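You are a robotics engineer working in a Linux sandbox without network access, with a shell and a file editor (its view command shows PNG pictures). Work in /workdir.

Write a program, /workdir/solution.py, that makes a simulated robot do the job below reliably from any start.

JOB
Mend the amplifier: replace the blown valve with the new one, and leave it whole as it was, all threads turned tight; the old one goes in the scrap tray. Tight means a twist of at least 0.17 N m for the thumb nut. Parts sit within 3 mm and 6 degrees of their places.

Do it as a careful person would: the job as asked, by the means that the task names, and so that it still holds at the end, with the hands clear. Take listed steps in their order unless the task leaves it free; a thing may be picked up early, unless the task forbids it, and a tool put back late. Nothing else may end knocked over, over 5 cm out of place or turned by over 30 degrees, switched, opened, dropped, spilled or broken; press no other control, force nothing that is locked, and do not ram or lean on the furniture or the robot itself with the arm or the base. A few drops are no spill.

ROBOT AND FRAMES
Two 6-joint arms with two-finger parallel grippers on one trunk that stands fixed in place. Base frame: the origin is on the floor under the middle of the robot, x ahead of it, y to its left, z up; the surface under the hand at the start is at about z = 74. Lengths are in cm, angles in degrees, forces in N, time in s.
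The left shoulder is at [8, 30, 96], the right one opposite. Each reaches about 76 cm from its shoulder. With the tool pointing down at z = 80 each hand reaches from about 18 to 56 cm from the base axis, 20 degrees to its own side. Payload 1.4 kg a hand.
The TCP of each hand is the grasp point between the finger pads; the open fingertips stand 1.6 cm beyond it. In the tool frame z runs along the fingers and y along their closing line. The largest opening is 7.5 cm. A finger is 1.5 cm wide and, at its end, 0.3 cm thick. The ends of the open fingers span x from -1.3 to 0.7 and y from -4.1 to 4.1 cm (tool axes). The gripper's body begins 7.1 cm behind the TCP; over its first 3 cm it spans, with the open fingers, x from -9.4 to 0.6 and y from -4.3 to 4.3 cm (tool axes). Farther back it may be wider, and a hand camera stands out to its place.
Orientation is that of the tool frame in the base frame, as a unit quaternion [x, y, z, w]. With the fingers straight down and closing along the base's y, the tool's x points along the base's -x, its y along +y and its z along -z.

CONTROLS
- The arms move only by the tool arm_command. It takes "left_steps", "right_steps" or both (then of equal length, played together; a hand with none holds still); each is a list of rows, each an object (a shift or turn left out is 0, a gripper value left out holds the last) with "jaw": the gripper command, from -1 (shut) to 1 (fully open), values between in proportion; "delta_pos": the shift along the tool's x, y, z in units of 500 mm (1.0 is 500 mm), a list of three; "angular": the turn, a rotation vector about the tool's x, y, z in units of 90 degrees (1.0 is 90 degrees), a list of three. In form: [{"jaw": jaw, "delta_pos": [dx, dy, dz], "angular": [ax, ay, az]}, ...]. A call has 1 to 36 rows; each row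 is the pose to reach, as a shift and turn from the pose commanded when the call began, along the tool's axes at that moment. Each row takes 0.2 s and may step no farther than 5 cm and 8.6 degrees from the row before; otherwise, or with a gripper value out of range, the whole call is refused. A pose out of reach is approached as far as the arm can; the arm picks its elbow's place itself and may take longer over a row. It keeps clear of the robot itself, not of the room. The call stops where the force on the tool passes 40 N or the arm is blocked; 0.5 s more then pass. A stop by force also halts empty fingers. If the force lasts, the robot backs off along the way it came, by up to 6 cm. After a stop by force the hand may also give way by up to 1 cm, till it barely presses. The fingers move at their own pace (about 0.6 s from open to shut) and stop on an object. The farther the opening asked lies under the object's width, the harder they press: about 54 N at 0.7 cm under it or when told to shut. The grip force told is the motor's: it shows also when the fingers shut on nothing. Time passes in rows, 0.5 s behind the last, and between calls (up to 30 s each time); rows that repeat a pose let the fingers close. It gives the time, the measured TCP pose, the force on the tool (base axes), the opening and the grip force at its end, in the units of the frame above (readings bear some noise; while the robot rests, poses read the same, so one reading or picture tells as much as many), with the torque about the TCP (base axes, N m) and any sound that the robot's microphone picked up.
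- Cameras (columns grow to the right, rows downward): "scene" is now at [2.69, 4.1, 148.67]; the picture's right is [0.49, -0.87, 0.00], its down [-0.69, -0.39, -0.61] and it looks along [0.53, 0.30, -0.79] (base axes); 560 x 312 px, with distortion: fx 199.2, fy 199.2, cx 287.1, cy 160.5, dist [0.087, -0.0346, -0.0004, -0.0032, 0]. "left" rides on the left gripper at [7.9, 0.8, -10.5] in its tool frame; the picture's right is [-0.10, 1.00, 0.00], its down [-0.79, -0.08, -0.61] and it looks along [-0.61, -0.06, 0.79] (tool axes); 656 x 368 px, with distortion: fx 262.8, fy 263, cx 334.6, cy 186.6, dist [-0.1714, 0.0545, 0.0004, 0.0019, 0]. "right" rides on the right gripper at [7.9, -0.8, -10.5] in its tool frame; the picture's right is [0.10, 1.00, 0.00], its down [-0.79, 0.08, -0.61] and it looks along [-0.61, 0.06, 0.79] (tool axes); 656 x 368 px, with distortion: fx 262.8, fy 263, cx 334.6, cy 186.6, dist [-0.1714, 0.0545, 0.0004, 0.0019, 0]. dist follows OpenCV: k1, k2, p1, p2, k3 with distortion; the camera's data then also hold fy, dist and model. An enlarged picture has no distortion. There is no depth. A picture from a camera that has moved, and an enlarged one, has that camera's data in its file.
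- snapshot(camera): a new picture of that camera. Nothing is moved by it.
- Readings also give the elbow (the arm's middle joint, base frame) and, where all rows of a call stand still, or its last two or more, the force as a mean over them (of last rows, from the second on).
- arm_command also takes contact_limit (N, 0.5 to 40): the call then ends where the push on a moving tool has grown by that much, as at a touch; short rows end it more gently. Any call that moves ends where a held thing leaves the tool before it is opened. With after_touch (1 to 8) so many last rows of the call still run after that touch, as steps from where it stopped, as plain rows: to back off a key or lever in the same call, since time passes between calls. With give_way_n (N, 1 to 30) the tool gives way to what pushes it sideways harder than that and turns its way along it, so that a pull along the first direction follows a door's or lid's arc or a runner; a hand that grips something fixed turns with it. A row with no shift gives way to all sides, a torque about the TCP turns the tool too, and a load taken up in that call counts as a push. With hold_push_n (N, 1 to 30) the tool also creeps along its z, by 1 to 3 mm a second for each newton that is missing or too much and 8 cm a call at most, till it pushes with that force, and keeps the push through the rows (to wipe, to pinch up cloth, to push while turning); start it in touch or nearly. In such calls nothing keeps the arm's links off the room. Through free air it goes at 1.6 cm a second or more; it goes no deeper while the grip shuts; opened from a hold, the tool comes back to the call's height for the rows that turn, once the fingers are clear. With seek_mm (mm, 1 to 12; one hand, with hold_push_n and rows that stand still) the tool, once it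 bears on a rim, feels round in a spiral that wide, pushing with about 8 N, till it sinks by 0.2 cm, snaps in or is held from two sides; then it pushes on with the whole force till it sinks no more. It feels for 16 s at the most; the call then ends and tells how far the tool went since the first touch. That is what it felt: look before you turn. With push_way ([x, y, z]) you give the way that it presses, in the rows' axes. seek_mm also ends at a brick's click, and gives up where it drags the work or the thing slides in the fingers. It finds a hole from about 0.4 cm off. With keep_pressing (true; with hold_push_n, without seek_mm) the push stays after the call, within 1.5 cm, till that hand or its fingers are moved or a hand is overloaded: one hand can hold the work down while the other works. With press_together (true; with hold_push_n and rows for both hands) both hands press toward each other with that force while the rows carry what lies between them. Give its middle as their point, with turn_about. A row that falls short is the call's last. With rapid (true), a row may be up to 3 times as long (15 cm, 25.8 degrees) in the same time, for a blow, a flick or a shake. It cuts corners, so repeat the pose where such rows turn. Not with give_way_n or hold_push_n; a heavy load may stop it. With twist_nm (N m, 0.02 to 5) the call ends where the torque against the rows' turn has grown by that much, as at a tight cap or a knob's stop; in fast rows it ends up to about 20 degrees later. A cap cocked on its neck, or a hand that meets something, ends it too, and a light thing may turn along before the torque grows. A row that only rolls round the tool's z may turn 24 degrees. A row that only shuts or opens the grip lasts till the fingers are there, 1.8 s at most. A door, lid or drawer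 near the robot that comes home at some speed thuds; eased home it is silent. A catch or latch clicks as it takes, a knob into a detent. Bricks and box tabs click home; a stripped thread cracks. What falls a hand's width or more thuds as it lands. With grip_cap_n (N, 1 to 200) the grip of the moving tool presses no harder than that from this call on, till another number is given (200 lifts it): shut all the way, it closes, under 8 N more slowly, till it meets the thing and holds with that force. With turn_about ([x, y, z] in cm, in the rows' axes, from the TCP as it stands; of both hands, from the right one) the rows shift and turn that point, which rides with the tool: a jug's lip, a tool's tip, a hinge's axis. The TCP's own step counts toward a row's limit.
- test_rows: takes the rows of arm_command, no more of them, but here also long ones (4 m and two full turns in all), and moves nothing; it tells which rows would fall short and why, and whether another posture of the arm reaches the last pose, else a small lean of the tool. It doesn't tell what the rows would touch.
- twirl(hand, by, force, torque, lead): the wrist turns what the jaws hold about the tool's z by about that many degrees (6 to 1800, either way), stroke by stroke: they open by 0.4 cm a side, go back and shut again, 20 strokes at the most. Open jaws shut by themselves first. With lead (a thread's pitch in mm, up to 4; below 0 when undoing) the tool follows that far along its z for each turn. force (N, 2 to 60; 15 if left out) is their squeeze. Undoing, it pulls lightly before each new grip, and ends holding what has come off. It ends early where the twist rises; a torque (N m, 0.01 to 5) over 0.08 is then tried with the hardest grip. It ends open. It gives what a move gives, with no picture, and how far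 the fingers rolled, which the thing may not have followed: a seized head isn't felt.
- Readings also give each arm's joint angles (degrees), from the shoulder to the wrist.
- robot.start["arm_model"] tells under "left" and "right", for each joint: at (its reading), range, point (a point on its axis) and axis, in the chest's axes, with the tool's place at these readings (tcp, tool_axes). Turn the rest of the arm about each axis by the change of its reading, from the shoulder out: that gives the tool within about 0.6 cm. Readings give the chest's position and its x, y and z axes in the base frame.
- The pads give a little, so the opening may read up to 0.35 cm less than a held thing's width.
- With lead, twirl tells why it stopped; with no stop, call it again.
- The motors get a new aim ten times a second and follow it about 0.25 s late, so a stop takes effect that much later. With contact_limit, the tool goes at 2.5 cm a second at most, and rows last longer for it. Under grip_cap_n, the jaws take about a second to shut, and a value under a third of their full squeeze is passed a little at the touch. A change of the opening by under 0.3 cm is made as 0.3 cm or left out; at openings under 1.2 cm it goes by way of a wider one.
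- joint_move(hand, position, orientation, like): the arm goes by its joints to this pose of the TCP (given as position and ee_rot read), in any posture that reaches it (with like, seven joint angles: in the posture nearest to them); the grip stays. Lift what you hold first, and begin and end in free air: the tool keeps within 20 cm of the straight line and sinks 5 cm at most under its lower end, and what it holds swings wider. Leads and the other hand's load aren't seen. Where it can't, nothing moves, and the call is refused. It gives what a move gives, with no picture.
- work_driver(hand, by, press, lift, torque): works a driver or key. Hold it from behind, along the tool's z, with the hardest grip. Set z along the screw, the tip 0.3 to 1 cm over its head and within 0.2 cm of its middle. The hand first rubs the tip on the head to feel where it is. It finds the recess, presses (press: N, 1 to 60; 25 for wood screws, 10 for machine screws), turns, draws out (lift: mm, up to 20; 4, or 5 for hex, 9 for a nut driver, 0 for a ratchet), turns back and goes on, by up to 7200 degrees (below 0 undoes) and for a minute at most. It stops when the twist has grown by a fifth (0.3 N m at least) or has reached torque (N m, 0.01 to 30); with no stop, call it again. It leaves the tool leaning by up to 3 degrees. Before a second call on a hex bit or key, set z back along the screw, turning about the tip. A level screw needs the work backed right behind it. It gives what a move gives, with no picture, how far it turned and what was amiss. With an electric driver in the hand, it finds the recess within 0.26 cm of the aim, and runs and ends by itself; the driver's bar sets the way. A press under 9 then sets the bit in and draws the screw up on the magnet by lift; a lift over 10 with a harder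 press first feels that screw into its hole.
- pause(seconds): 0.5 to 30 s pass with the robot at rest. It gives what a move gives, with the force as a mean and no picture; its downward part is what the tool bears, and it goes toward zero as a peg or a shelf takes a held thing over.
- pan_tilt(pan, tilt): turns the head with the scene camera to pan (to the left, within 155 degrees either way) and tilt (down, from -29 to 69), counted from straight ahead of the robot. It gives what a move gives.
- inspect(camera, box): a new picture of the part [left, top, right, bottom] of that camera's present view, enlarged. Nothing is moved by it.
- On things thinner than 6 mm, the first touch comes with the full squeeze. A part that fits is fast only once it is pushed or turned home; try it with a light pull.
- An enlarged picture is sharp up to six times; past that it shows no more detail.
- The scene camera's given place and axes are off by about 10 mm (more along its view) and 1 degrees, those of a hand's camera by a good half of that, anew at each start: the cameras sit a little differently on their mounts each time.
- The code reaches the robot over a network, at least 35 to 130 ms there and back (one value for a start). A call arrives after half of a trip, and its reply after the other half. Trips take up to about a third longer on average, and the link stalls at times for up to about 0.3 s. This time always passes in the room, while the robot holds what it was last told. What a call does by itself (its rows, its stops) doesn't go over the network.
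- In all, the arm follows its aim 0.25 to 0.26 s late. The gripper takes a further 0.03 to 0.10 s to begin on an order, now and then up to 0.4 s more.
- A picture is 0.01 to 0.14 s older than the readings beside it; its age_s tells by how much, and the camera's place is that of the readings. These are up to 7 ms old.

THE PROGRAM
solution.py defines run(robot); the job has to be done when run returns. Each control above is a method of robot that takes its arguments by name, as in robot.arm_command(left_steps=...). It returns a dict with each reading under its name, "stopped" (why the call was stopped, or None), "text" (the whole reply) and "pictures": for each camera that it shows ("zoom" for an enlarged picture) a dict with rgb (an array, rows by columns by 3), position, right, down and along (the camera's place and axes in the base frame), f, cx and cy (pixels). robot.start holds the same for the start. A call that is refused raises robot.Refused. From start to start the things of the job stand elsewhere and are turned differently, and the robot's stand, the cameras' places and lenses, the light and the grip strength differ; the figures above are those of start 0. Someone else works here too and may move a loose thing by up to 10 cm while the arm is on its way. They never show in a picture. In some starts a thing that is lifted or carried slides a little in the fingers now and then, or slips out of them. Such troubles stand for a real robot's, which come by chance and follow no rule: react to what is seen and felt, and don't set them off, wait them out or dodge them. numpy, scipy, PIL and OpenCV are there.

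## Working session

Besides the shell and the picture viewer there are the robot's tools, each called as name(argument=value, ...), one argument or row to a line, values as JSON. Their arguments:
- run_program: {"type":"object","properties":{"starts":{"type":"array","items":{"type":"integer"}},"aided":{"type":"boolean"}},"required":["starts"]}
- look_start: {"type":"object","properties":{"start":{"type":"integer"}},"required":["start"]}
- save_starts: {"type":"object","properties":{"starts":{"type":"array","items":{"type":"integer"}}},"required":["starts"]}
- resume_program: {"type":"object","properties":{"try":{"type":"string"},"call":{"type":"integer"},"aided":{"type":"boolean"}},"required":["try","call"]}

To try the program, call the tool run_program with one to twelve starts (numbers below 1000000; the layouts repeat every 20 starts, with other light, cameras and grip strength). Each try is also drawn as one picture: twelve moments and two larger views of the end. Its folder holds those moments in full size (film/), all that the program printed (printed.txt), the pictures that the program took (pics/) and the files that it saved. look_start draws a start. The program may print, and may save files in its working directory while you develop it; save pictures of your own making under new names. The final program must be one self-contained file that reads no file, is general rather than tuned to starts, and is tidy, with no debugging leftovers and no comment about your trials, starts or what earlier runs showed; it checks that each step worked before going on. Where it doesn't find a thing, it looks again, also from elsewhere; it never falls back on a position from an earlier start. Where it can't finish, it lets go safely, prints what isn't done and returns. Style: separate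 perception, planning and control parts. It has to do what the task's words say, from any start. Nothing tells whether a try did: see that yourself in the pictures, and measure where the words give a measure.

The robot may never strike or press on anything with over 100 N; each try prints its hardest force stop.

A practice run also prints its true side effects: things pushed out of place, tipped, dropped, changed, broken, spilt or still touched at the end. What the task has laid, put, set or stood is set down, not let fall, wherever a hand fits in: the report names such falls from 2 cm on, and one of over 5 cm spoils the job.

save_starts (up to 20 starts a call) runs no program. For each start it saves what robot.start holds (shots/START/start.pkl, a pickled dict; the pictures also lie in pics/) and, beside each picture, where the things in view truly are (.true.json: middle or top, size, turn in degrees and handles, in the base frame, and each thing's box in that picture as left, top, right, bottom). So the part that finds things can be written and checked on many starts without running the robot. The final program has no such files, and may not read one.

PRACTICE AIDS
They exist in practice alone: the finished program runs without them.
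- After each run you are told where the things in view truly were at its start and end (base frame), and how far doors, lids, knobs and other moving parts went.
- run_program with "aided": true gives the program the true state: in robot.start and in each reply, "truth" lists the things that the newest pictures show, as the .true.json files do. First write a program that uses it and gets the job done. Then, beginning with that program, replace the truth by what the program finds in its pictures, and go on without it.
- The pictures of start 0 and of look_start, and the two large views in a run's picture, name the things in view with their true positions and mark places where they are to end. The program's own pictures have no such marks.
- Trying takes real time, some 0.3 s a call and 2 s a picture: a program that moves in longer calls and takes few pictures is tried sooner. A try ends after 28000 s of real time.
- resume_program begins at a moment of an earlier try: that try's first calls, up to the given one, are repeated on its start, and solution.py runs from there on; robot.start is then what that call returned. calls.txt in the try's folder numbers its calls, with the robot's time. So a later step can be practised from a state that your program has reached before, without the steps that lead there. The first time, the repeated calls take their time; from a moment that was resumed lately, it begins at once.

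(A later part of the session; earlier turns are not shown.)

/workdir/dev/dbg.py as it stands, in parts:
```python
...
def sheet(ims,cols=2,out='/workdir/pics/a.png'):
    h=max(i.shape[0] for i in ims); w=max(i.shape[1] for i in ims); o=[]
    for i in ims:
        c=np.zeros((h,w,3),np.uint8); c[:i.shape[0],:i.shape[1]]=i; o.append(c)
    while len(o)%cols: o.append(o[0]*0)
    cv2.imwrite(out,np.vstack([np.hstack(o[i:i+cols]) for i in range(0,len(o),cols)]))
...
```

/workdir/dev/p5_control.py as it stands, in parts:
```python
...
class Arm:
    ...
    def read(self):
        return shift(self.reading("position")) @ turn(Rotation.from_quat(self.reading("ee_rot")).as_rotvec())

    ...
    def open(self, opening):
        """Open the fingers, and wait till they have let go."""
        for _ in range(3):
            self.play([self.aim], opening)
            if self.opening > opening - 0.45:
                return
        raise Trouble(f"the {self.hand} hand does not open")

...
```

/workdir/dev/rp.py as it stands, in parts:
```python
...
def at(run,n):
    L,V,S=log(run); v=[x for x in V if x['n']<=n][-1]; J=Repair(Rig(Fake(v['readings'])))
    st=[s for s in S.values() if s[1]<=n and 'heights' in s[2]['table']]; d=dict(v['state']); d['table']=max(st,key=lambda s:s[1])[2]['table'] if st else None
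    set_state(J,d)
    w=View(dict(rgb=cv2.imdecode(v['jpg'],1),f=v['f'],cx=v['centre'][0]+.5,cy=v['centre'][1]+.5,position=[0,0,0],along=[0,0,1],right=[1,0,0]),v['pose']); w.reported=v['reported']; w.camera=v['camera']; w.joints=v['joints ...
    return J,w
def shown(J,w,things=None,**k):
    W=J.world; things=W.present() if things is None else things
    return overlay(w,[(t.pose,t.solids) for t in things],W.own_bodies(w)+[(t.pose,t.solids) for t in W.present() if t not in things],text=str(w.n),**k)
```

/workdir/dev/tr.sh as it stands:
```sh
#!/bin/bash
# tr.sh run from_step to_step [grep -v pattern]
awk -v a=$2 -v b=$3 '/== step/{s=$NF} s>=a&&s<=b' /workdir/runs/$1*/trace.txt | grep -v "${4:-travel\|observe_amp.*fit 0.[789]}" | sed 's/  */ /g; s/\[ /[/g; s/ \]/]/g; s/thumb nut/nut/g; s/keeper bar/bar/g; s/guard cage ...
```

run_program(
  starts=[40,25,31,38],
  aided=true,
)

```text
start 40: the program ran to its end; ended at 1045 s after 710 calls; force stops 0; side effects: none; picture: runs/026_start40/film.png
truly, at the start (base frame, cm): valve amplifier middle [47.5, 13.7, 82.6], turned -83.0 degrees; guard cage middle [43.8, 13.2, 85.7], turned -83.0 degrees; new valve middle [65.1, 4.6, 75.5], turned -152.0 degrees; valve shield middle [43.7, 13.2, 83.8], turned -83.0 degrees; thumb nut middle [43.0, 20.0, 90.6], turned -83.0 degrees; thumb nut middle [44.5, 6.5, 90.6], turned -83.0 degrees; scrap tray top [50.8, -8.6, 74.4], turned -76.0 degrees; transistor middle [49.7, -35.0, 74.7], turned -90.0 degrees; transistor middle [43.7, -41.2, 74.7], turned -90.0 degrees; yellow potentiometer middle [49.7, -41.2, 75.7], turned -90.0 degrees; white jack socket middle [55.7, -34.8, 74.7], turned -90.0 degrees; pedal battery middle [42.7, -48.2, 74.8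], turned -90.0 degrees; black jack socket middle [61.7, -35.2, 74.7], turned -90.0 degrees; circuit board middle [54.2, -48.2, 75.6], turned -90.0 degrees; parts rest middle [54.2, -48.2, 74.6], turned -90.0 degrees; scrap tray middle [50.8, -8.6, 75.5], turned 104.0 degrees
truly, at the end (base frame, cm): valve amplifier middle [47.5, 13.7, 82.6], turned -83.0 degrees; guard cage middle [43.8, 13.3, 85.7], turned -83.0 degrees; valve shield middle [43.7, 13.2, 83.8], turned -83.0 degrees; thumb nut middle [43.0, 20.0, 90.6], turned 148.0 degrees; thumb nut middle [44.5, 6.5, 90.6], turned 160.0 degrees; blown valve middle [50.6, -8.5, 75.9], turned -176.0 degrees; scrap tray top [50.8, -8.6, 74.4], turned -76.0 degrees; pedal battery middle [42.7, -48.2, 74.8], turned -90.0 degrees; transistor middle [43.7, -41.2, 74.7], turned -90.0 degrees; yellow potentiometer middle [49.7, -41.2, 75.7], turned -90.0 degrees; circuit board middle [54.2, -48.2, 75.6], turned -90.0 degrees; pedal base middle [54.2, -59.0, 75.0], turned -90.0 degrees; parts rest middle [54.2, -48.2, 74.6], turned -90.0 degrees; transistor middle [49.7, -35.0, 74.7], turned -90.0 degrees; pedal cover middle [54.2, -69.8, 75.5], turned -90.0 degrees; blue potentiometer middle [55.7, -41.2, 75.7], turned -90.0 degrees
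While taking off the thumb nut: the left arm was stopped (stopped in row 2 (left hand): the held thing left the tool; the commanded pose is now the measured one).
While fitting the new valve: the new valve has rolled away.
undone: [] time 1045.1

start 25: the program ran to its end; ended at 1052 s after 692 calls; force stops 0; side effects: none; picture: runs/026_start25/film.png
truly, at the start (base frame, cm): valve amplifier middle [47.5, 12.4, 82.6], turned -94.0 degrees; guard cage middle [43.7, 12.7, 85.7], turned -94.0 degrees; new valve middle [70.9, 3.0, 75.5], turned 70.0 degrees; valve shield middle [43.7, 12.7, 83.8], turned -94.0 degrees; thumb nut middle [44.2, 19.5, 90.6], turned -94.0 degrees; thumb nut middle [43.2, 5.9, 90.6], turned -94.0 degrees; scrap tray top [64.1, -13.5, 74.4], turned 124.0 degrees; scrap tray middle [64.1, -13.5, 75.5], turned -56.0 degrees; leaflet middle [74.5, 28.3, 87.3], turned -57.0 degrees; valve stand middle [72.1, -6.0, 74.9], turned -45.0 degrees; transistor middle [81.1, -32.0, 74.7], turned -45.0 degrees
truly, at the end (base frame, cm): valve amplifier middle [47.5, 12.4, 82.6], turned -94.0 degrees; guard cage middle [43.8, 12.7, 85.7], turned -94.0 degrees; valve shield middle [43.7, 12.7, 83.8], turned -94.0 degrees; thumb nut middle [44.2, 19.5, 90.6], turned -118.0 degrees; thumb nut middle [43.2, 5.9, 90.6], turned -114.0 degrees; blown valve middle [65.0, -13.5, 76.0], turned 53.0 degrees; scrap tray top [64.1, -13.5, 74.4], turned 124.0 degrees
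While fitting the new valve: found no way to move the left hand there.
While fitting the new valve: the new valve has rolled away.
undone: [] time 1051.5

start 31: the program ran to its end; ended at 992 s after 688 calls; force stops 0; side effects: none; picture: runs/026_start31/film.png
truly, at the start (base frame, cm): valve amplifier middle [44.9, 8.7, 82.6], turned -73.0 degrees; guard cage middle [41.3, 7.6, 85.7], turned -73.0 degrees; new valve middle [63.6, 16.9, 75.5], turned 119.0 degrees; valve shield middle [41.3, 7.6, 83.8], turned -73.0 degrees; thumb nut middle [39.3, 14.1, 90.6], turned -73.0 degrees; thumb nut middle [43.3, 1.1, 90.6], turned -73.0 degrees; scrap tray top [62.6, -9.3, 74.4], turned 135.0 degrees; scrap tray middle [62.6, -9.3, 75.5], turned -45.0 degrees; leaflet middle [77.7, 32.1, 87.3], turned -50.0 degrees; transistor middle [81.1, -25.0, 74.7], turned -45.0 degrees; transistor middle [81.2, -33.6, 74.7], turned -45.0 degrees
truly, at the end (base frame, cm): valve amplifier middle [44.9, 8.7, 82.6], turned -73.0 degrees; guard cage middle [41.2, 7.6, 85.7], turned -73.0 degrees; new valve middle [41.3, 7.6, 83.5], turned -158.0 degrees; valve shield middle [41.3, 7.6, 83.8], turned -73.0 degrees; thumb nut middle [39.3, 14.1, 90.6], turned 6.0 degrees; thumb nut middle [43.3, 1.1, 90.6], turned -15.0 degrees; blown valve middle [63.5, -10.0, 76.0], turned 84.0 degrees; scrap tray top [62.6, -9.3, 74.4], turned 135.0 degrees
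undone: [] time 992.0

start 38: the program ran to its end; ended at 921 s after 623 calls; force stops 0; side effects: none; picture: runs/026_start38/film.png
truly, at the start (base frame, cm): valve amplifier middle [48.3, 14.2, 82.6], turned -68.0 degrees; guard cage middle [44.8, 12.8, 85.7], turned -68.0 degrees; new valve middle [67.4, 2.4, 75.5], turned 148.0 degrees; valve shield middle [44.8, 12.8, 83.8], turned -68.0 degrees; thumb nut middle [42.3, 19.1, 90.6], turned -68.0 degrees; thumb nut middle [47.3, 6.5, 90.6], turned -68.0 degrees; scrap tray top [49.4, -12.3, 74.4], turned 157.0 degrees; transistor middle [49.7, -40.0, 74.7], turned -90.0 degrees; transistor middle [43.7, -46.2, 74.7], turned -90.0 degrees; yellow potentiometer middle [49.7, -46.2, 75.7], turned -90.0 degrees; scrap tray middle [49.4, -12.3, 75.5], turned -23.0 degrees; blue potentiometer middle [55.7, -46.2, 75.7], turned -90.0 degrees; pedal battery middle [42.7, -53.2, 74.8], turned -90.0 degrees; valve stand middle [61.7, -15.2, 74.9], turned -90.0 degrees; circuit board middle [54.2, -53.2, 75.6], turned -90.0 degrees; parts rest middle [54.2, -53.2, 74.6], turned -90.0 degrees
truly, at the end (base frame, cm): valve amplifier middle [48.3, 14.2, 82.6], turned -68.0 degrees; guard cage middle [44.6, 12.8, 85.7], turned -68.0 degrees; valve shield middle [44.8, 12.8, 83.8], turned -69.0 degrees; thumb nut middle [42.3, 19.1, 90.6], turned 178.0 degrees; thumb nut middle [47.3, 6.5, 90.6], turned 175.0 degrees; blown valve middle [49.5, -12.5, 76.0], turned 67.0 degrees; scrap tray top [49.4, -12.3, 74.4], turned 157.0 degrees; pedal battery middle [42.7, -53.2, 74.8], turned -90.0 degrees; transistor middle [43.7, -46.2, 74.7], turned -90.0 degrees; yellow potentiometer middle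 [49.7, -46.2, 75.7], turned -90.0 degrees; circuit board middle [54.2, -53.2, 75.6], turned -90.0 degrees; transistor middle [49.7, -40.0, 74.7], turned -90.0 degrees; parts rest middle [54.2, -53.2, 74.6], turned -90.0 degrees; pedal base middle [54.2, -64.0, 75.0], turned -90.0 degrees; blue potentiometer middle [55.7, -46.2, 75.7], turned -90.0 degrees
undone: [] time 920.9
```

```bash
cd /workdir/dev; grep -n "TROUBLE" -B14 -A22 /workdir/runs/026_start40*/trace.txt | grep -v "travel\|observe_amp.*fit 0.[789]" | sed 's/  */ /g' | cut -c1-190 | head -120
```

```text
58- 50 73.0 stroke (535,200) off [ 0.01 -0.01 0.04] w 2.30 tz -0.10 [(90.7, 22.0, 0)] h 0.03
60- 54 79.8 stroke (535,200) off [0.32 0.13 0.05] w 2.30 tz -0.07 [(90.7, -124.0, 0)] h 0.09
61- 57 86.7 stroke (535,30) off [ 0.06 -0.02 -0.01] w 2.34 tz -0.11 [(90.8, 90.0, 0)] h 0.15
62- 60 93.4 stroke (535,30) off [0.04 0.09 0.03] w 2.34 tz -0.13 [(90.9, -55.0, 0)] h 0.21
63- 63 100.1 stroke (535,30) off [-0.01 0.05 -0.05] w 2.34 tz -0.09 [(90.9, 161.0, 0)] h 0.27
64- 66 106.8 stroke (535,30) off [ 0.03 -0.02 -0.06] w 2.34 tz -0.07 [(91.0, 16.0, 0)] h 0.33
66- 70 114.0 stroke (535,30) off [ 0.25 0.16 -0.06] w 2.34 tz -0.10 [(91.0, -128.0, 0)] h 0.39
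67- 73 120.7 stroke (535,30) off [-0.01 0.13 0.03] w 2.34 tz -0.11 [(91.1, 88.0, 0)] h 0.45
68- 76 127.5 stroke (535,30) off [ 0.1 -0.02 -0.01] w 2.34 tz -0.11 [(91.2, -56.0, 0)] h 0.51
69- 79 134.7 stroke (535,30) off [ 0.01 0.07 -0.04] w 2.32 tz -0.11 [(91.2, 160.0, 0)] h 0.57
70- 83 142.2 stroke (535,30) off [ 0.02 -0.04 0.06] w 2.34 tz -0.07 [(91.7, 16.0, 1)] h 0.60
71- 86 147.3 !! stopped: stopped in row 2 (left hand): the held thing left the tool; the commanded pose is now the measured one
72: 86 147.3 !! TROUBLE the left arm was stopped (stopped in row 2 (left hand): the held thing left the tool; the commanded pose is now the measured one)
73- 86 147.3 recover(thumb nut)
74- 86 147.3 back_off()
76- 91 153.3 survey((amplifier))
78- 98 156.1 take_off(thumb nut)
79- 98 156.1 unscrew(thumb nut)
80- 98 156.1 strokes(thumb nut, None) -> (l0,320,535) 
81- 98 156.1 grasp(thumb nut, l0, @[42.4 20.2 90.5])
84- 104 165.4 close 30 width 2.38 grip 26.2
85- 104 165.4 -> True thumb nut at [42.34 20.23 91.18] err [-0.66 0.23 -0.02] tilt 0.0/0 
86- 105 167.4 stroke (535,200) off [-0.08 0.01 -0.19] w 2.34 tz -0.71 [(91.2, -98.0, 0)] h 0.60
87- 108 171.3 comes_off() -> True 
88- 108 171.3 transfer(new valve, ., (thumb nut,thumb nut,guard cage,keeper bar)) -> None 
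89- 108 171.3 strokes(thumb nut) -> (l0,305,515) 
90- 108 171.3 allot_spots() -> None cpu 3.8
91- 108 171.3 bring(thumb nut, .)
92- 108 171.3 transfer(thumb nut, .) -> l0 cost 0.4 
94- 110 177.3 fit_gripped(view110, thumb nut, 0.25, 2.50) -> fit 0.96/222 
--
249- 277 440.3 rescue(new valve)
250- 277 440.3 rescue(new valve) -> (left cost 52 open 4.8 pinch [-0. 0. 4.1] tilt 47,@[67.7 33.1 75.9]) 
252- 279 447.6 fit_resting(view279, new valve, @[67.1 1.6 75.7], 0.60, 4) -> fit 0.94/159 
253- 279 447.6 sight(new valve, left) -> new valve at [64.86 4.64 75.61] err [-0.24 0.04 0.11] tilt 92.3/92 
254- 285 454.2 close 25 width 3.00 grip 21.0
256- 288 461.3 fit_gripped(view288, new valve, 0.25, 2.50) -> fit 0.78/167 
257- 288 461.3 sight_load(left, new valve) -> new valve at [63.95 35.03 80.67] err [-0.35 0.73 -0.03] tilt 88.8/90 
258- 288 461.3 set_down(left, new valve, @[67.7 33.1 75.9])
259- 294 469.6 release(left, new valve) -> new valve at [64.57 35.14 75.49] err [-0.33 0.84 -0.01] tilt 90.7/92 
260- 294 469.6 -> new valve at [64.57 35.14 75.49] err [-0.33 0.84 -0.01] tilt 90.7/92 
261- 295 469.6 fit_resting(view295, new valve, @[61.7 41.4 75.6], 0.80, 8) -> fit 0.31/85 
262- 295 469.6 find_near(left, new valve, @[68. 33.2 75.5]) -> new valve at [64.57 35.14 75.49] err [-0.33 0.84 -0.01] tilt 90.7/92 
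263: 295 469.6 !! TROUBLE the new valve has rolled away
264- 295 469.6 recover(new valve)
265- 295 469.6 back_off()
267- 301 477.8 survey((amplifier,new valve))
269- 306 479.0 fit_resting(view306, new valve, @[67.7 33.3 75.6], 0.80, 8) -> fit 0.84/66 
270- 306 479.0 find_near(scene, new valve, @[67.4 33.3 75.6]) -> new valve at [64.28 34.56 75.54] err [-0.62 0.26 0.04] tilt 92.0/92 
271- 306 479.0 find_in(view304, new valve) -> new valve at [64.28 34.56 75.54] err [-0.62 0.26 0.04] tilt 92.0/92 cpu 2.3
272- 309 482.7 fit_part(new valve)
273- 309 482.7 bring(new valve, ., None)
274- 309 482.7 transfer(new valve, .) -> l9>r37>l0 cost 35.6 
275- 309 482.7 grasp(new valve, l9, @[67.9 32.8 75.7])
277- 311 487.7 fit_resting(view311, new valve, @[67.9 32.8 75.7], 0.60, 4) -> fit 0.87/149 
278- 311 487.7 sight(new valve, left) -> new valve at [64.36 34.83 75.52] err [-0.54 0.53 0.02] tilt 92.1/92 
279- 315 492.5 close 25 width 2.79 grip 26.9
280- 315 492.5 -> True new valve at [64.36 34.83 75.52] err [-0.44 0.53 0.02] tilt 92.1/92 
281- 315 492.5 lift(left, new valve)
282- 318 495.8 -> new valve at [64.22 34.92 79.85] err [-0.38 0.72 0.15] tilt 91.9/92 
283- 318 495.8 transfer(new valve, .) -> l9>r37>l0 cost 28.4 
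284- 318 495.8 hand_over(new valve, l9, r37)
285- 319 495.8 fit_gripped(view319, new valve, 0.25, 2.50) -> fit 0.91/207 
```

```bash
cd /workdir/dev; W=170 ./tr.sh 026_start25 7 7 | head -90
```

```text
 255 413.7 == step 7
 255 413.7 fit_part(new)
 255 413.7 bring(new, ., None)
 255 413.7 transfer(new, .) -> None 
 255 413.7 rescue(new)
 255 413.7 rescue(new) -> (left cost 61 open 4.3 pinch [-0.19 -0.02 4.33] tilt 52,@[52.1 -9.5 75.9]) 
 255 413.7 !! TROUBLE found no way to move the left hand there
 255 413.7 recover(new)
 255 413.7 back_off()
 257 420.1 survey((amplifier))
 264 422.9 fit_part(new)
 264 422.9 bring(new, ., None)
 264 422.9 transfer(new, .) -> None 
 264 422.9 rescue(new)
 264 422.9 rescue(new) -> (left cost 61 open 4.3 pinch [-0.19 0. 4.33] tilt 52,@[53.6 -9.5 75.9]) 
 266 431.7 fit_resting(view266, new, @[74.8 2. 75.7], 0.60, 4) -> fit 0.91/158 
 266 431.7 sight(new, left) -> new at [71.55 3.49 75.8] err [0.65 0.49 0.3] tilt 92.3/92 
 273 439.4 close 25 width 2.76 grip 24.1
 276 446.4 fit_gripped(view276, new, 0.25, 2.50) -> fit 0.85/144 
 276 446.4 sight_load(left, new) -> new at [49.11 -9.45 79.92] err [0.51 0.35 0.52] tilt 87.2/89 
 276 446.4 set_down(left, new, @[53.6 -9.5 75.9])
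 281 453.2 release(left, new) -> new at [49.83 -9.73 76.08] err [0.43 0.27 0.58] tilt 90.5/92 
 281 453.2 -> new at [49.83 -9.73 76.08] err [0.43 0.27 0.58] tilt 90.5/92 
 282 453.2 fit_resting(view282, new, @[44.8 -11.7 75.6], 0.80, 8) -> fit 0.28/68 
 282 453.2 find_near(left, new, @[53.8 -9.7 76.1]) -> new at [49.83 -9.73 76.08] err [0.43 0.27 0.58] tilt 90.5/92 
 282 453.2 !! TROUBLE the new has rolled away
 282 453.2 recover(new)
 282 453.2 back_off()
 288 462.1 survey((amplifier,new))
 293 463.5 fit_resting(view293, new, @[53.6 -9.3 75.6], 0.80, 8) -> fit 0.92/70 
 293 463.5 find_near(scene, new, @[53.3 -9.3 75.6]) -> new at [50.01 -9.39 75.52] err [0.61 0.61 0.02] tilt 92.0/92 
 293 463.5 find_in(view291, new) -> new at [50.01 -9.39 75.52] err [0.61 0.61 0.02] tilt 92.0/92 cpu 2.3
 296 467.6 fit_part(new)
 296 467.6 bring(new, ., None)
 296 467.6 transfer(new, .) -> r37>l0 cost 14.6 
 296 467.6 grasp(new, r37, @[54. -9.5 75.7])
 298 473.1 fit_resting(view298, new, @[54. -9.5 75.7], 0.60, 4) -> fit 0.86/128 
 298 473.1 sight(new, right) -> new at [49.83 -9.68 75.42] err [0.43 0.32 -0.08] tilt 91.8/92 
 303 479.5 close 25 width 3.09 grip 24.1
 303 479.5 -> True new at [49.83 -9.68 75.42] err [0.43 0.42 -0.08] tilt 91.8/92 
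 303 479.5 lift(right, new)
 305 482.2 -> new at [49.61 -9.67 79.27] err [0.41 0.53 -0.03] tilt 91.1/91 
 305 482.2 transfer(new, .) -> r37>l0 cost 14.4 
 305 482.2 hand_over(new, r37, l0)
 306 482.2 fit_gripped(view306, new, 0.25, 2.50) -> fit 0.89/106 
 306 482.2 sight_load(right, new) -> new at [49.78 -9.78 79.06] err [0.58 0.42 -0.24] tilt 89.2/91 
 314 497.3 close 25 width 2.81 grip 21.9
 316 500.0 transfer(new, .) -> l0 cost 0.4 
 317 503.3 mate(left, new, @[43.8 13.1 79.5])
 320 507.6 fit_gripped(view320, new, 0.25, 2.50) -> fit 0.76/107 
 320 507.6 sight_load(left, new) -> new at [43.94 12.81 92.09] err [0.04 0.51 -0.11] tilt 1.0/1 
 325 514.2 lower (1.75,2.35) -> [0.1 0.05 2.23] F [1.4 -0.9 0.3] [([43.8, 12.5, 85.8], 2)]
 333 521.9 lower (-0.60,0.68) -> [0.12 0.03 0.03] F [-0.4 -0.8 3.7] [([43.7, 12.6, 83.7], 2)]
 334 522.9 -> new at [43.74 13.13 83.48] err [0.04 0.53 -0.22] tilt 0.0/2 
 334 522.9 press_home(left, new)
 335 523.8 close 40 width 2.78 grip 38.6
 336 525.6 push 12 moved [0.68 -0.15 0.14] [-0.14 -0.05 -0.29] F [1.4 -0.8 10.]
 337 527.5 push 21 moved [1. -0.3 -0.07] [-0.31 -0.05 -0.49] F [2. -0.5 19.5]
 338 529.3 heard snap
 338 529.3 push 27 moved [1.7 0.14 -0.24] [-0.55 0.08 -0.77] F [-2.1 -0.1 22.2]
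 339 531.1 push 0 moved [0.5 -0.16 -0.17] [-0.09 0.07 -0.2] F [-2.2 0.9 -1.]
 342 534.4 release(left, new, amplifier) -> new at [43.74 13.13 83.48] err [0.04 0.43 -0.02] tilt 0.0/0 
 342 534.4 check_seated(left, new)
 344 534.4 fit_seated(view344, new) -> fit 0.93/112 
```

```bash
cd /workdir/dev; for r in 026_start40 026_start31; do W=150 ./tr.sh $r 11 12 | grep -v "fit_gripped\|transfer\|fit_resting" | awk '/stroke \(.*,30\)/{c++; if (0) next} {print}' | tail -62 | cut -c1-140; echo ------; done | grep -v "^ *[0-9]* [0-9.]* close 200" | head -130
```

```text
 590 860.8 stroke (305,30) off [0.05 0. 0.07] w 2.34 tz 0.14 [(90.7, -102.0, 0)] h 0.01
 595 868.4 !! stopped: stopped in row 5 (left hand): the torque grew by the amount asked; the commanded pose is now the measured one
 595 868.4 stroke (305,30) off [0.06 -0.28 0.08] w 2.34 tz -0.09 [(90.6, -165.0, 0)] h 0.04
 600 874.4 !! stopped: stopped in row 8 (left hand): the torque grew by the amount asked; the commanded pose is now the measured one
 600 874.4 stroke (380.00,200) off [0.01 -0.14 0.12] w 2.26 tz -0.11 [(90.6, -169.0, 0)] h 0.04
 600 874.4 is_tight() -> True 
 606 883.1 !! stopped: stopped in row 10 (left hand): the torque grew by the amount asked; the commanded pose is now the measured one
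 606 883.1 stroke (380.00,200) off [-0.01 0.08 0.03] w 2.38 tz -0.04 [(90.6, 156.0, 0)] h 0.03
 606 883.1 is_tight() -> True 
 612 889.3 !! stopped: stopped in row 5 (left hand): the torque grew by the amount asked; the commanded pose is now the measured one
 612 889.3 stroke (380.00,200) off [0.05 0.03 0.06] w 2.38 tz -0.05 [(90.6, 157.0, 0)] h 0.02
 612 889.3 is_tight() -> True 
 615 892.4 release(left, nut, amplifier) -> nut at [44.06 6.83 90.62] err [-0.44 0.33 0.02] tilt 0.0/0 
 615 892.4 == step 12
 615 892.4 fit_nut(nut)
 615 892.4 bring(nut, ., l0)
 615 892.4 grasp(nut, l0, @[37. 31.1 73.9])
 617 896.5 sight(nut, left) -> nut at [36.9 30.95 74.51] err [-0.8 0.25 -0.09] tilt 0.3/0 
 622 902.2 close 30 width 2.32 grip 25.7
 622 902.2 -> True nut at [36.9 30.95 74.51] err [-0.7 0.35 -0.19] tilt 0.3/0 
 622 902.2 lift(left, nut)
 624 904.7 -> nut at [36.51 30.75 78.61] err [-0.79 0.25 0.01] tilt 0.9/1 
 624 904.7 strokes(nut, l0) -> (l0,320,535) 
 624 904.7 mate(left, nut, @[42.4 20.3 89.9], 0.60)
 627 908.1 sight_load(left, nut) -> nut at [42.14 20.2 94.54] err [-0.66 0.2 0.04] tilt 0.6/1 
 630 912.0 lower (1.70,2.30) -> [0.08 -0.13 1.83] F [-0.1 -0.4 0.6] [([42.9, 20.0, 92.5], 1)]
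 636 917.3 lower (0.00,0.95) -> [0.1 -0.09 0.61] F [0.6 0.6 1.1] [([43.0, 20.0, 91.2], 0)]
 637 918.0 -> nut at [42.41 20.34 91.2] err [-0.59 0.34 -0.] tilt 0.0/0 
 637 918.0 screw_down(.)
 638 920.5 stroke (320,15) off [-0.08 -0.15 0.08] w 2.34 tz 0.12 [(91.2, 93.0, 0)] h 0.57
 643 928.9 stroke (320,30) off [0.28 -0.42 0.3] w 2.34 tz 0.11 [(91.2, -121.0, 0)] h 0.51
 647 938.1 stroke (320,30) off [-0.01 -0.03 0.06] w 2.34 tz 0.10 [(91.1, 23.0, 0)] h 0.45
 650 946.4 stroke (320,30) off [-0.06 -0.1 0.02] w 2.34 tz 0.10 [(91.0, 168.0, 0)] h 0.39
 654 955.2 stroke (320,30) off [0.07 -0.1 0.08] w 2.34 tz 0.10 [(91.0, -48.0, 0)] h 0.33
 658 964.2 stroke (320,30) off [0.03 0.08 -0.02] w 2.34 tz 0.12 [(90.9, 96.0, 0)] h 0.27
 663 973.7 stroke (320,30) off [0.2 -0.34 0.08] w 2.34 tz 0.10 [(90.9, -121.0, 0)] h 0.21
 666 982.0 stroke (320,30) off [-0.05 -0.11 -0.02] w 2.32 tz 0.12 [(90.8, 24.0, 0)] h 0.15
 669 990.9 stroke (320,30) off [-0.01 -0.06 -0.02] w 2.34 tz 0.14 [(90.7, 168.0, 0)] h 0.09
 672 999.0 stroke (320,30) off [-0.09 -0.08 0.01] w 2.34 tz 0.08 [(90.7, -48.0, 0)] h 0.03
 675 1005.1 !! stopped: stopped in row 6 (left hand): the torque grew by the amount asked; the commanded pose is now the measured one
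 675 1005.1 stroke (320,30) off [-0.1 -0.05 -0.02] w 2.34 tz -0.03 [(90.7, -109.0, 0)] h 0.04
 681 1013.1 stroke (397.50,200) off [-0.01 -0.15 0.] w 2.38 tz 0.17 [(90.6, -168.0, 0)] h 0.03
 681 1013.1 is_tight() -> False 
 685 1018.3 !! stopped: stopped in row 4 (left hand): the torque grew by the amount asked; the commanded pose is now the measured one
 685 1018.3 stroke (320,30) off [0.16 -0.4 0.14] w 2.32 tz -0.17 [(90.6, 175.0, 0)] h 0.05
 691 1026.6 !! stopped: stopped in row 11 (left hand): the torque grew by the amount asked; the commanded pose is now the measured one
 691 1026.6 stroke (397.50,200) off [0.32 -0.11 0.03] w 2.28 tz 0.01 [(90.6, 148.0, 0)] h 0.04
 691 1026.6 is_tight() -> True 
 696 1032.1 !! stopped: stopped in row 5 (left hand): the torque grew by the amount asked; the commanded pose is now the measured one
 696 1032.1 stroke (397.50,200) off [-0.02 -0.15 -0.] w 2.28 tz -0.05 [(90.6, 148.0, 0)] h 0.04
 696 1032.1 is_tight() -> True 
 702 1038.2 !! stopped: stopped in row 5 (left hand): the torque grew by the amount asked; the commanded pose is now the measured one
 702 1038.2 stroke (397.50,200) off [-0.33 -0.18 0.02] w 2.30 tz 0.00 [(90.6, 148.0, 0)] h 0.03
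 702 1038.2 is_tight() -> True 
 705 1041.2 release(left, nut, amplifier) -> nut at [42.34 20.48 90.64] err [-0.66 0.48 0.04] tilt 0.0/0 
------
 557 793.4 stroke (315,30) off [-0.06 -0.08 0.1] w 2.32 tz 0.11 [(90.8, -13.0, 0)] h 0.19
 561 801.3 stroke (315,30) off [-0.12 -0.03 -0.15] w 2.39 tz 0.11 [(90.8, -167.0, 0)] h 0.15
 566 809.4 stroke (315,30) off [-0.01 -0.25 0.04] w 2.39 tz 0.17 [(90.8, 38.0, 0)] h 0.10
 569 816.5 stroke (315,30) off [-0.02 0. 0.02] w 2.32 tz 0.10 [(90.7, -117.0, 0)] h 0.06
 572 823.7 stroke (315,30) off [0.01 0.09 0.1] w 2.36 tz 0.12 [(90.7, 92.0, 0)] h 0.02
 575 830.9 !! stopped: stopped in row 7 (left hand): the torque grew by the amount asked; the commanded pose is now the measured one
 575 830.9 stroke (315,30) off [-0.05 -0.11 0.07] w 2.36 tz -0.15 [(90.6, 3.0, 0)] h 0.02
 580 837.2 !! stopped: stopped in row 6 (left hand): the torque grew by the amount asked; the commanded pose is now the measured one
 580 837.2 stroke (362.50,200) off [-0.02 -0.04 0.06] w 2.36 tz -0.06 [(90.6, -13.0, 0)] h 0.01
 580 837.2 is_tight() -> True 
 586 843.3 !! stopped: stopped in row 5 (left hand): the torque grew by the amount asked; the commanded pose is now the measured one
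 586 843.3 stroke (362.50,200) off [0. -0.06 -0.03] w 2.28 tz -0.07 [(90.6, -14.0, 0)] h 0.02
 586 843.3 is_tight() -> True 
 591 848.4 !! stopped: stopped in row 5 (left hand): the torque grew by the amount asked; the commanded pose is now the measured one
 591 848.4 stroke (362.50,200) off [0.04 -0.06 0.] w 2.28 tz -0.14 [(90.6, -15.0, 0)] h 0.02
 591 848.4 is_tight() -> True 
 594 851.4 release(left, nut, amplifier) -> nut at [42.81 1.35 90.62] err [-0.49 0.25 0.02] tilt 0.0/0 
 594 851.4 == step 12
 594 851.4 fit_nut(nut)
 594 851.4 bring(nut, ., l0)
 594 851.4 grasp(nut, l0, @[41. 40.1 74.])
 596 855.2 sight(nut, left) -> nut at [40.96 39.57 74.52] err [-0.94 0.47 -0.08] tilt 0.5/0 
 598 856.3 sight(nut, left) -> nut at [41. 39.39 74.48] err [-0.9 0.29 -0.12] tilt 0.6/0 
 606 863.9 close 30 width 2.36 grip 26.1
 606 863.9 -> True nut at [41. 39.39 74.48] err [-1. 0.29 -0.22] tilt 0.6/0 
 606 863.9 lift(left, nut)
 609 867.2 -> nut at [41.15 39.44 79.22] err [-0.95 0.34 -0.18] tilt 0.4/1 
 609 867.2 strokes(nut, l0) -> (l0,305,515) 
 609 867.2 mate(left, nut, @[38.8 14.3 90.], 0.60)
 612 870.6 sight_load(left, nut) -> nut at [38.52 14.35 94.3] err [-0.48 0.15 0.] tilt 1.1/1 
 615 874.3 lower (1.70,2.30) -> [0.08 -0.32 1.75] F [0.4 0. 0.7] [([38.9, 13.9, 92.5], 1)]
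 622 880.2 lower (0.00,0.95) -> [0.01 0.14 0.53] F [1.8 -0.9 3.3] [([39.3, 14.1, 91.2], 0)]
 623 881.0 -> nut at [38.72 14.28 91.2] err [-0.58 0.18 -0.] tilt 0.0/0 
 623 881.0 screw_down(.)
 624 883.4 stroke (305,15) off [0.14 -0.15 0.03] w 2.32 tz 0.04 [(91.2, -57.0, 0)] h 0.57
 629 893.0 stroke (305,30) off [0.03 -0.46 0.16] w 2.36 tz 0.07 [(91.2, 92.0, 0)] h 0.51
 633 901.4 stroke (305,30) off [0.02 -0.15 0.11] w 2.39 tz 0.10 [(91.1, -118.0, 0)] h 0.45
 636 909.8 stroke (305,30) off [0. -0.06 0.06] w 2.39 tz 0.11 [(91.0, 33.0, 0)] h 0.40
 640 917.9 stroke (305,30) off [-0.05 -0.22 0.07] w 2.39 tz 0.11 [(91.0, -174.0, 0)] h 0.34
 644 926.4 stroke (305,30) off [-0.04 -0.03 0.09] w 2.32 tz 0.09 [(90.9, -20.0, 0)] h 0.28
 649 934.9 stroke (305,30) off [0.11 -0.24 0.13] w 2.36 tz 0.09 [(90.9, 128.0, 0)] h 0.22
 653 944.1 stroke (305,30) off [-0.06 0.05 0.03] w 2.36 tz 0.13 [(90.8, -83.0, 0)] h 0.16
 657 951.6 stroke (305,30) off [0.1 -0.04 0.12] w 2.39 tz 0.09 [(90.8, 67.0, 0)] h 0.10
 660 959.5 stroke (305,30) off [-0.05 -0.06 -0.01] w 2.39 tz 0.10 [(90.7, -142.0, 0)] h 0.05
 664 968.5 !! stopped: stopped in row 11 (left hand): the torque grew by the amount asked; the commanded pose is now the measured one
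 664 968.5 stroke (305,30) off [-0.04 0.02 0.04] w 2.32 tz -0.09 [(90.6, 21.0, 0)] h 0.00
 669 974.6 !! stopped: stopped in row 5 (left hand): the torque grew by the amount asked; the commanded pose is now the measured one
 669 974.6 stroke (380.00,200) off [0.01 0.03 -0.] w 2.36 tz -0.02 [(90.6, 13.0, 0)] h 0.02
 669 974.6 is_tight() -> True 
 675 980.2 !! stopped: stopped in row 5 (left hand): the torque grew by the amount asked; the commanded pose is now the measured one
 675 980.2 stroke (380.00,200) off [0.07 0.07 -0.06] w 2.32 tz 0.01 [(90.6, 9.0, 0)] h 0.02
 675 980.2 is_tight() -> True 
 680 984.9 !! stopped: stopped in row 4 (left hand): the torque grew by the amount asked; the commanded pose is now the measured one
 680 984.9 stroke (380.00,200) off [-0.08 -0.02 -0.03] w 2.32 tz -0.14 [(90.6, 6.0, 0)] h 0.02
 680 984.9 is_tight() -> True 
 683 988.0 release(left, nut, amplifier) -> nut at [38.68 14.34 90.62] err [-0.62 0.24 0.02] tilt 0.0/0 
------
```

```bash
cd /workdir/dev; cat lg.py; python3 lg.py 026_start40 81 87 left "thumb nut"
```

```text
import pickle,glob,sys,numpy as np
np.set_printoptions(precision=2,suppress=True,linewidth=200)
run,a,b,h=sys.argv[1],int(sys.argv[2]),int(sys.argv[3]),sys.argv[4]; name=sys.argv[5] if len(sys.argv)>5 else None
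L=pickle.load(open(glob.glob('/workdir/runs/%s*/log.pkl'%run)[0],'rb')); base=min(s[1] for s in L[2].values()) if 0 not in L[2] else 0; L=L[0]
for i in range(a,b+1):
    n,k,r=L[i-1-base]
    if n!='arm_command': print(i,n); continue
    rows=k.get(h+'_steps') or []
    p=np.array(r[h+'_position'])
    t=[x for x in r.get('truth') or [] if x['name']==name and 'centre' in x]; t=min(t,key=lambda x:np.linalg.norm(p-x['centre'])) if t else None
    print(i,len(rows),'%.1f'%r['time_s'],np.array(rows[-1]['delta_pos'])*50 if rows else '',p,'F',np.array(r[h+'_contact_force']),'T',np.array(r[h+'_torque']),'w',r[h+'_width'],r[h+'_gripper_force'],t and (t['centre'],t['yaw'],t.get('tilt')),r['stopped'] or '',r.get('heard') or '')
81 9 138.0 [-0.45  0.1   0.19] [43.   20.04 92.48] F [-8.1  2.3 -2.9] T [-0.03 -0.11  0.07] w 3.63 0.1 ([43.0, 20.0, 91.2], 160.0, 0)  
82 1 138.8 [-0.12  0.08  0.04] [43.02 19.84 92.53] F [-0.4  1.   0.1] T [ 0.01 -0.02  0.  ] w 3.63 0.0 ([43.0, 20.0, 91.2], 160.0, 0)  
83 11 142.2 [-0.5   0.39 -0.77] [43.07 19.44 93.06] F [-7.9  2.7 -3.7] T [-0.05 -0.07 -0.07] w 2.34 25.8 ([43.0, 19.9, 91.7], 16.0, 1)  
84 4 143.6 [-0.14 -0.06 -1.29] [43.2  19.48 94.3 ] F [ 0.7  0.3 -2. ] T [ 0.04 -0.05  0.03] w 2.34 25.9 ([43.1, 19.9, 92.9], 16.0, 1)  
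85 5 145.2 [-0.26  0.38 -0.11] [42.7  19.65 94.54] F [ 5.3 -0.2  0.2] T [ 0.   -0.01  0.07] w 2.34 25.6 ([42.9, 20.0, 93.2], -91.0, 0)  
86 2 147.3 [-0.53 -0.12 -2.24] [42.72 19.59 96.95] F [ 0.6 -1.2  0.3] T [-0.02 -0.02  0.01] w 0.0 41.5 ([43.0, 20.0, 91.2], -99.0, 0) stopped in row 2 (left hand): the held thing left the tool; the commanded pose is now the measured one 
87 1 148.0 [ 0. -0.  0.] [42.71 19.59 96.95] F [ 0.3 -0.2 -0.9] T [-0.03  0.02 -0.01] w 0.0 41.0 ([43.0, 20.0, 91.2], -99.0, 0)  
```

```bash
cd /workdir/dev; export OMP_NUM_THREADS=1; cat p2b_search.py; cat > t.py <<'E'
exec(open('/workdir/dev/rp.py').read())
ims=[]
for r,n in (('026_start40',295),('026_start25',282)):
    J,w=at(r,n); ims.append(shown(J,w,[J.world.new_valve]))
sheet(ims,2)
E
python3 t.py
```

```text
# =============================================================================
# Perception: finding things on the table by their colours
# =============================================================================

def table_grid(centre, half, cell, height=TABLE):
    steps = np.arange(-round(half / cell), round(half / cell) + 1) * cell
    return np.stack(np.broadcast_arrays(centre[0] + steps[:, None], centre[1] + steps, height), -1)


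def shade_and_tint(rgb, table_colour):
    """Brightness and hue of colours, measured against the table's."""
    ratio = np.asarray(rgb, float) / table_colour
    mean = ratio.mean(-1, keepdims=True)
    return np.log(mean[..., 0] + 0.1), (ratio - mean) / (mean + 0.15)


def likeness(shade, tint, name):
    own_shade, own_tint = shade_and_tint(COLOURS[name], COLOURS["table"])
    strength = np.linalg.norm(own_tint)
    spread_shade, spread_tint = 0.2 + 0.25 * strength + 0.06 * abs(own_shade), 0.09 + 0.22 * strength
    square = ((shade - own_shade) / spread_shade) ** 2 + ((tint - own_tint) ** 2).sum(-1) / spread_tint ** 2
    return np.exp(-0.5 * square)


def commonest_grey(rgb):
    rgb = rgb[(np.abs(warmth(rgb)) < 0.3) & (rgb.mean(1) > 45)]
    if len(rgb) < 20:
        return np.array(COLOURS["table"], float)
    some = rgb[::len(rgb) // 600 + 1]
    shade, tint = shade_and_tint(some, np.median(rgb, axis=0))
    traits = np.column_stack([shade / 0.12, tint / 0.025])
    near = cdist(traits, traits) < 1
    return some[near[near.sum(1).argmax()]].mean(0)


def search(view, table, solids, attitudes, centre, radius, others=(), count=3):
    """The likeliest (score, pose) pairs for a body that rests on a table within `radius` of `centre`."""
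    corners = apply(attitudes, corners_of(solids))
    extent, height = np.linalg.norm(corners[..., :2], axis=-1).max(), corners[..., 2].max() / 2
    cell = extent / 13
    half = extent + 1.2 * height + 3 * cell
    places = table_grid(centre, radius, cell)
    pattern = view.project(table_grid(centre, half, cell, TABLE + height))[0]
    ground = table_grid(centre, cell * (len(places) // 2 + len(pattern) // 2), cell, TABLE + height)
    pixels, depth = view.project(ground)
    hidden = view.cast(pixels.reshape(-1, 2), others)[0].reshape(depth.shape) < depth + 2 * height
    known = view.contains(pixels) & (depth > 2) & ~hidden
    blur = round(max(0.5, 0.35 * cell * view.f / max(np.median(depth), 2)), 1)
    shade, tint = shade_and_tint(view.colours(pixels, blur), table.colour_in(view))
    bare = likeness(shade, tint, "table")
    evidence = {solid.colour: known * (likeness(shade, tint, solid.colour) - 0.5 * bare)
                for solid in solids if solid.weight}
    evidence["table"] = known * (bare - 0.5)
    scores = []
    for attitude in attitudes:
        names = view.cast(pattern.reshape(-1, 2), [(shift(*centre[:2], TABLE) @ attitude, solids)])[1]
        names = names.reshape(pattern.shape[:2])
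        masks = {name: names == name for name in evidence}
        masks["table"] = ndimage.binary_dilation(names != "table", iterations=3) & masks["table"]
        weights = {name: np.sqrt(mask.sum()) for name, mask in masks.items()}
        scores.append(sum(cv2.matchTemplate(evidence[name].astype(np.float32), mask.astype(np.float32), cv2.TM_CCORR)
                          / max(weights[name], 1) for name, mask in masks.items()) / sum(weights.values()))
    scores, found = np.where(table.lookup(table.beyond, places, False), -1, scores), []
    for _ in range(count):
        best, row, column = np.unravel_index(scores.argmax(), scores.shape)
        found.append((scores[best, row, column], shift(places[row, column]) @ attitudes[best]))
        alike = np.einsum("nij,ij->n", attitudes[:, :3, :3], attitudes[best, :3, :3]) > 2
        scores[alike[:, None, None] & (np.linalg.norm(places - places[row, column], axis=-1) < extent / 2)] = -1
    return found


def scan(view, table, solids, attitudes, others, count):
    """Like `search`, over all of the work area that the view shows."""
    pitch = 0.4 * (view.pose[2, 3] - TABLE)
    centres = table_grid((47, 0), 70, pitch).reshape(-1, 3) + [pitch / 2, pitch / 2, 0]
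    pixels, depth = view.project(centres)
    centres = centres[view.contains(pixels, -30) & (depth > 2) & (np.abs(centres[:, :2] - (50, 0)) < (45, 68)).all(1)]
    rough = [hit for centre in centres
             for hit in search(view, table, solids, attitudes, centre, 0.55 * pitch, others, 2)]
    found = []
    for _, guess in sorted(rough, key=lambda hit: -hit[0])[:2 * count]:
        score, pose = search(view, table, solids, attitudes, guess[:3, 3], 4, others, 1)[0]
        if all((np.array(gap(pose, other)) > (2.5, 40)).any() for _, other in found):
            found.append((score, pose))
    return sorted(found, key=lambda hit: -hit[0])[:count]


class TableMap:
    """Where the table is bare, and how high unknown things on it can be."""

    CELL, HIGHEST = 0.5, 30

    def __init__(self):
        self.points = table_grid((50, 0), 80, self.CELL)[70:270]
        self.bare = np.zeros(self.points.shape[:2], bool)
        self.beyond = np.zeros(self.bare.shape, bool)
        self.tops = np.zeros(self.bare.shape)
        self.bound = np.full(self.bare.shape, float(self.HIGHEST))
        self.distances = np.full((*self.bare.shape, self.HIGHEST + 6), 99.0)

    def lookup(self, values, points, outside):
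        """The values of the cells under base-frame points."""
        index = np.rint((points[..., :2] - self.points[0, 0, :2]) / self.CELL).astype(int)
        inside = ((index >= 0) & (index < self.bare.shape)).all(-1)
        index = np.where(inside[..., None], index, 0)
        if values.ndim == 3:
            layer = np.clip(np.rint(points[..., 2] - TABLE), 0, values.shape[2] - 1).astype(int)
            return np.where(inside, values[index[..., 0], index[..., 1], layer], outside)
        return np.where(inside, values[index[..., 0], index[..., 1]], outside)

    def colour_in(self, view):
        """The colour that a view shows the table in."""
        if view.table_colour is None:
            points = self.points[self.bare] if self.bare.any() else table_grid((50, 0), 26, 1)
            pixels, depth = view.project(points.reshape(-1, 3)[:30000])
            view.table_colour = commonest_grey(view.colours(pixels[None], 1.5)[0][view.contains(pixels) & (depth > 2)])
        return view.table_colour

    def update(self, view, table_colour, things, hands):
        """Take in a view that shows the (pose, solids) pairs of known things and of the hands."""
        pixels, depth = view.project(self.points)
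        seen = view.contains(pixels, 2) & (depth > 2) & (np.linalg.norm(self.points - view.pose[:3, 3], axis=-1) < 130)
        known, own = np.zeros_like(seen), np.zeros_like(seen)
        known[seen] = view.cast(pixels[seen], things)[0] < np.inf
        own[seen] = view.cast(pixels[seen], hands)[0] < np.inf
        blur = round(max(0.7, 0.45 * self.CELL * view.f / np.median(depth[seen])), 1)
        shade, tint = shade_and_tint(view.colours(pixels, blur), table_colour)
        traits = np.dstack([shade, 3 * tint])
        rough = np.linalg.norm(ndimage.morphological_gradient(traits, (3, 3, 1)), axis=-1)
        plain = seen & ~known & ~own & (rough < 0.085) & (np.linalg.norm(tint, axis=-1) < 0.07)
        patches, count = ndimage.label(ndimage.binary_opening(plain, np.ones((3, 3))))
        halo, bare = ndimage.binary_dilation(known, iterations=8), np.zeros_like(seen)
        for patch in (patches == label for label in np.unique(patches[halo | self.bare]) if label):
            if patch.sum() > 60 and np.linalg.norm(np.median(tint[patch], axis=0)) < 0.03:
                bare |= patch
        bare = ndimage.binary_dilation(bare, np.ones((3, 3)))
        explained = bare | ndimage.binary_dilation(known, iterations=5) | ndimage.binary_dilation(own, iterations=6)
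        standing = ndimage.binary_opening(seen & ~explained, np.ones((3, 3)))
        self.bare |= bare
        eye = view.pose[:3, 3]
        for height in np.arange(0, min(self.HIGHEST, 0.7 * (eye[2] - TABLE))):
            behind = eye + (self.points + height * UP - eye) * (eye[2] - TABLE) / (eye[2] - TABLE - height)
            self.bound[self.lookup(bare, behind, False) & (self.bound > height)] = height
            standing &= ~self.lookup(explained, behind, False)
            self.tops[standing & (self.tops <= height)] = height + 1
        extent = np.zeros(self.bare.shape, np.uint8)
        if self.bare.any():
            cv2.fillConvexPoly(extent, cv2.convexHull(np.argwhere(self.bare)[:, ::-1].astype(np.int32)), 1)
        self.beyond = seen & (extent == 0) & self.bare.any()
        self.heights = np.minimum(self.bound, self.tops) * ndimage.binary_erosion(extent, iterations=4)
        empty = self.heights[..., None] <= np.arange(self.distances.shape[2])
        if not empty.all():
            self.distances = ndimage.distance_transform_edt(empty, (self.CELL, self.CELL, 1))

    def free(self):
        """For each cell, how far the table is bare around it."""
        return ndimage.distance_transform_edt(self.bare, self.CELL)

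    def distance(self, points):
        """How far base-frame points are from unknown things."""
        return self.lookup(self.distances, points, 99.0)
```

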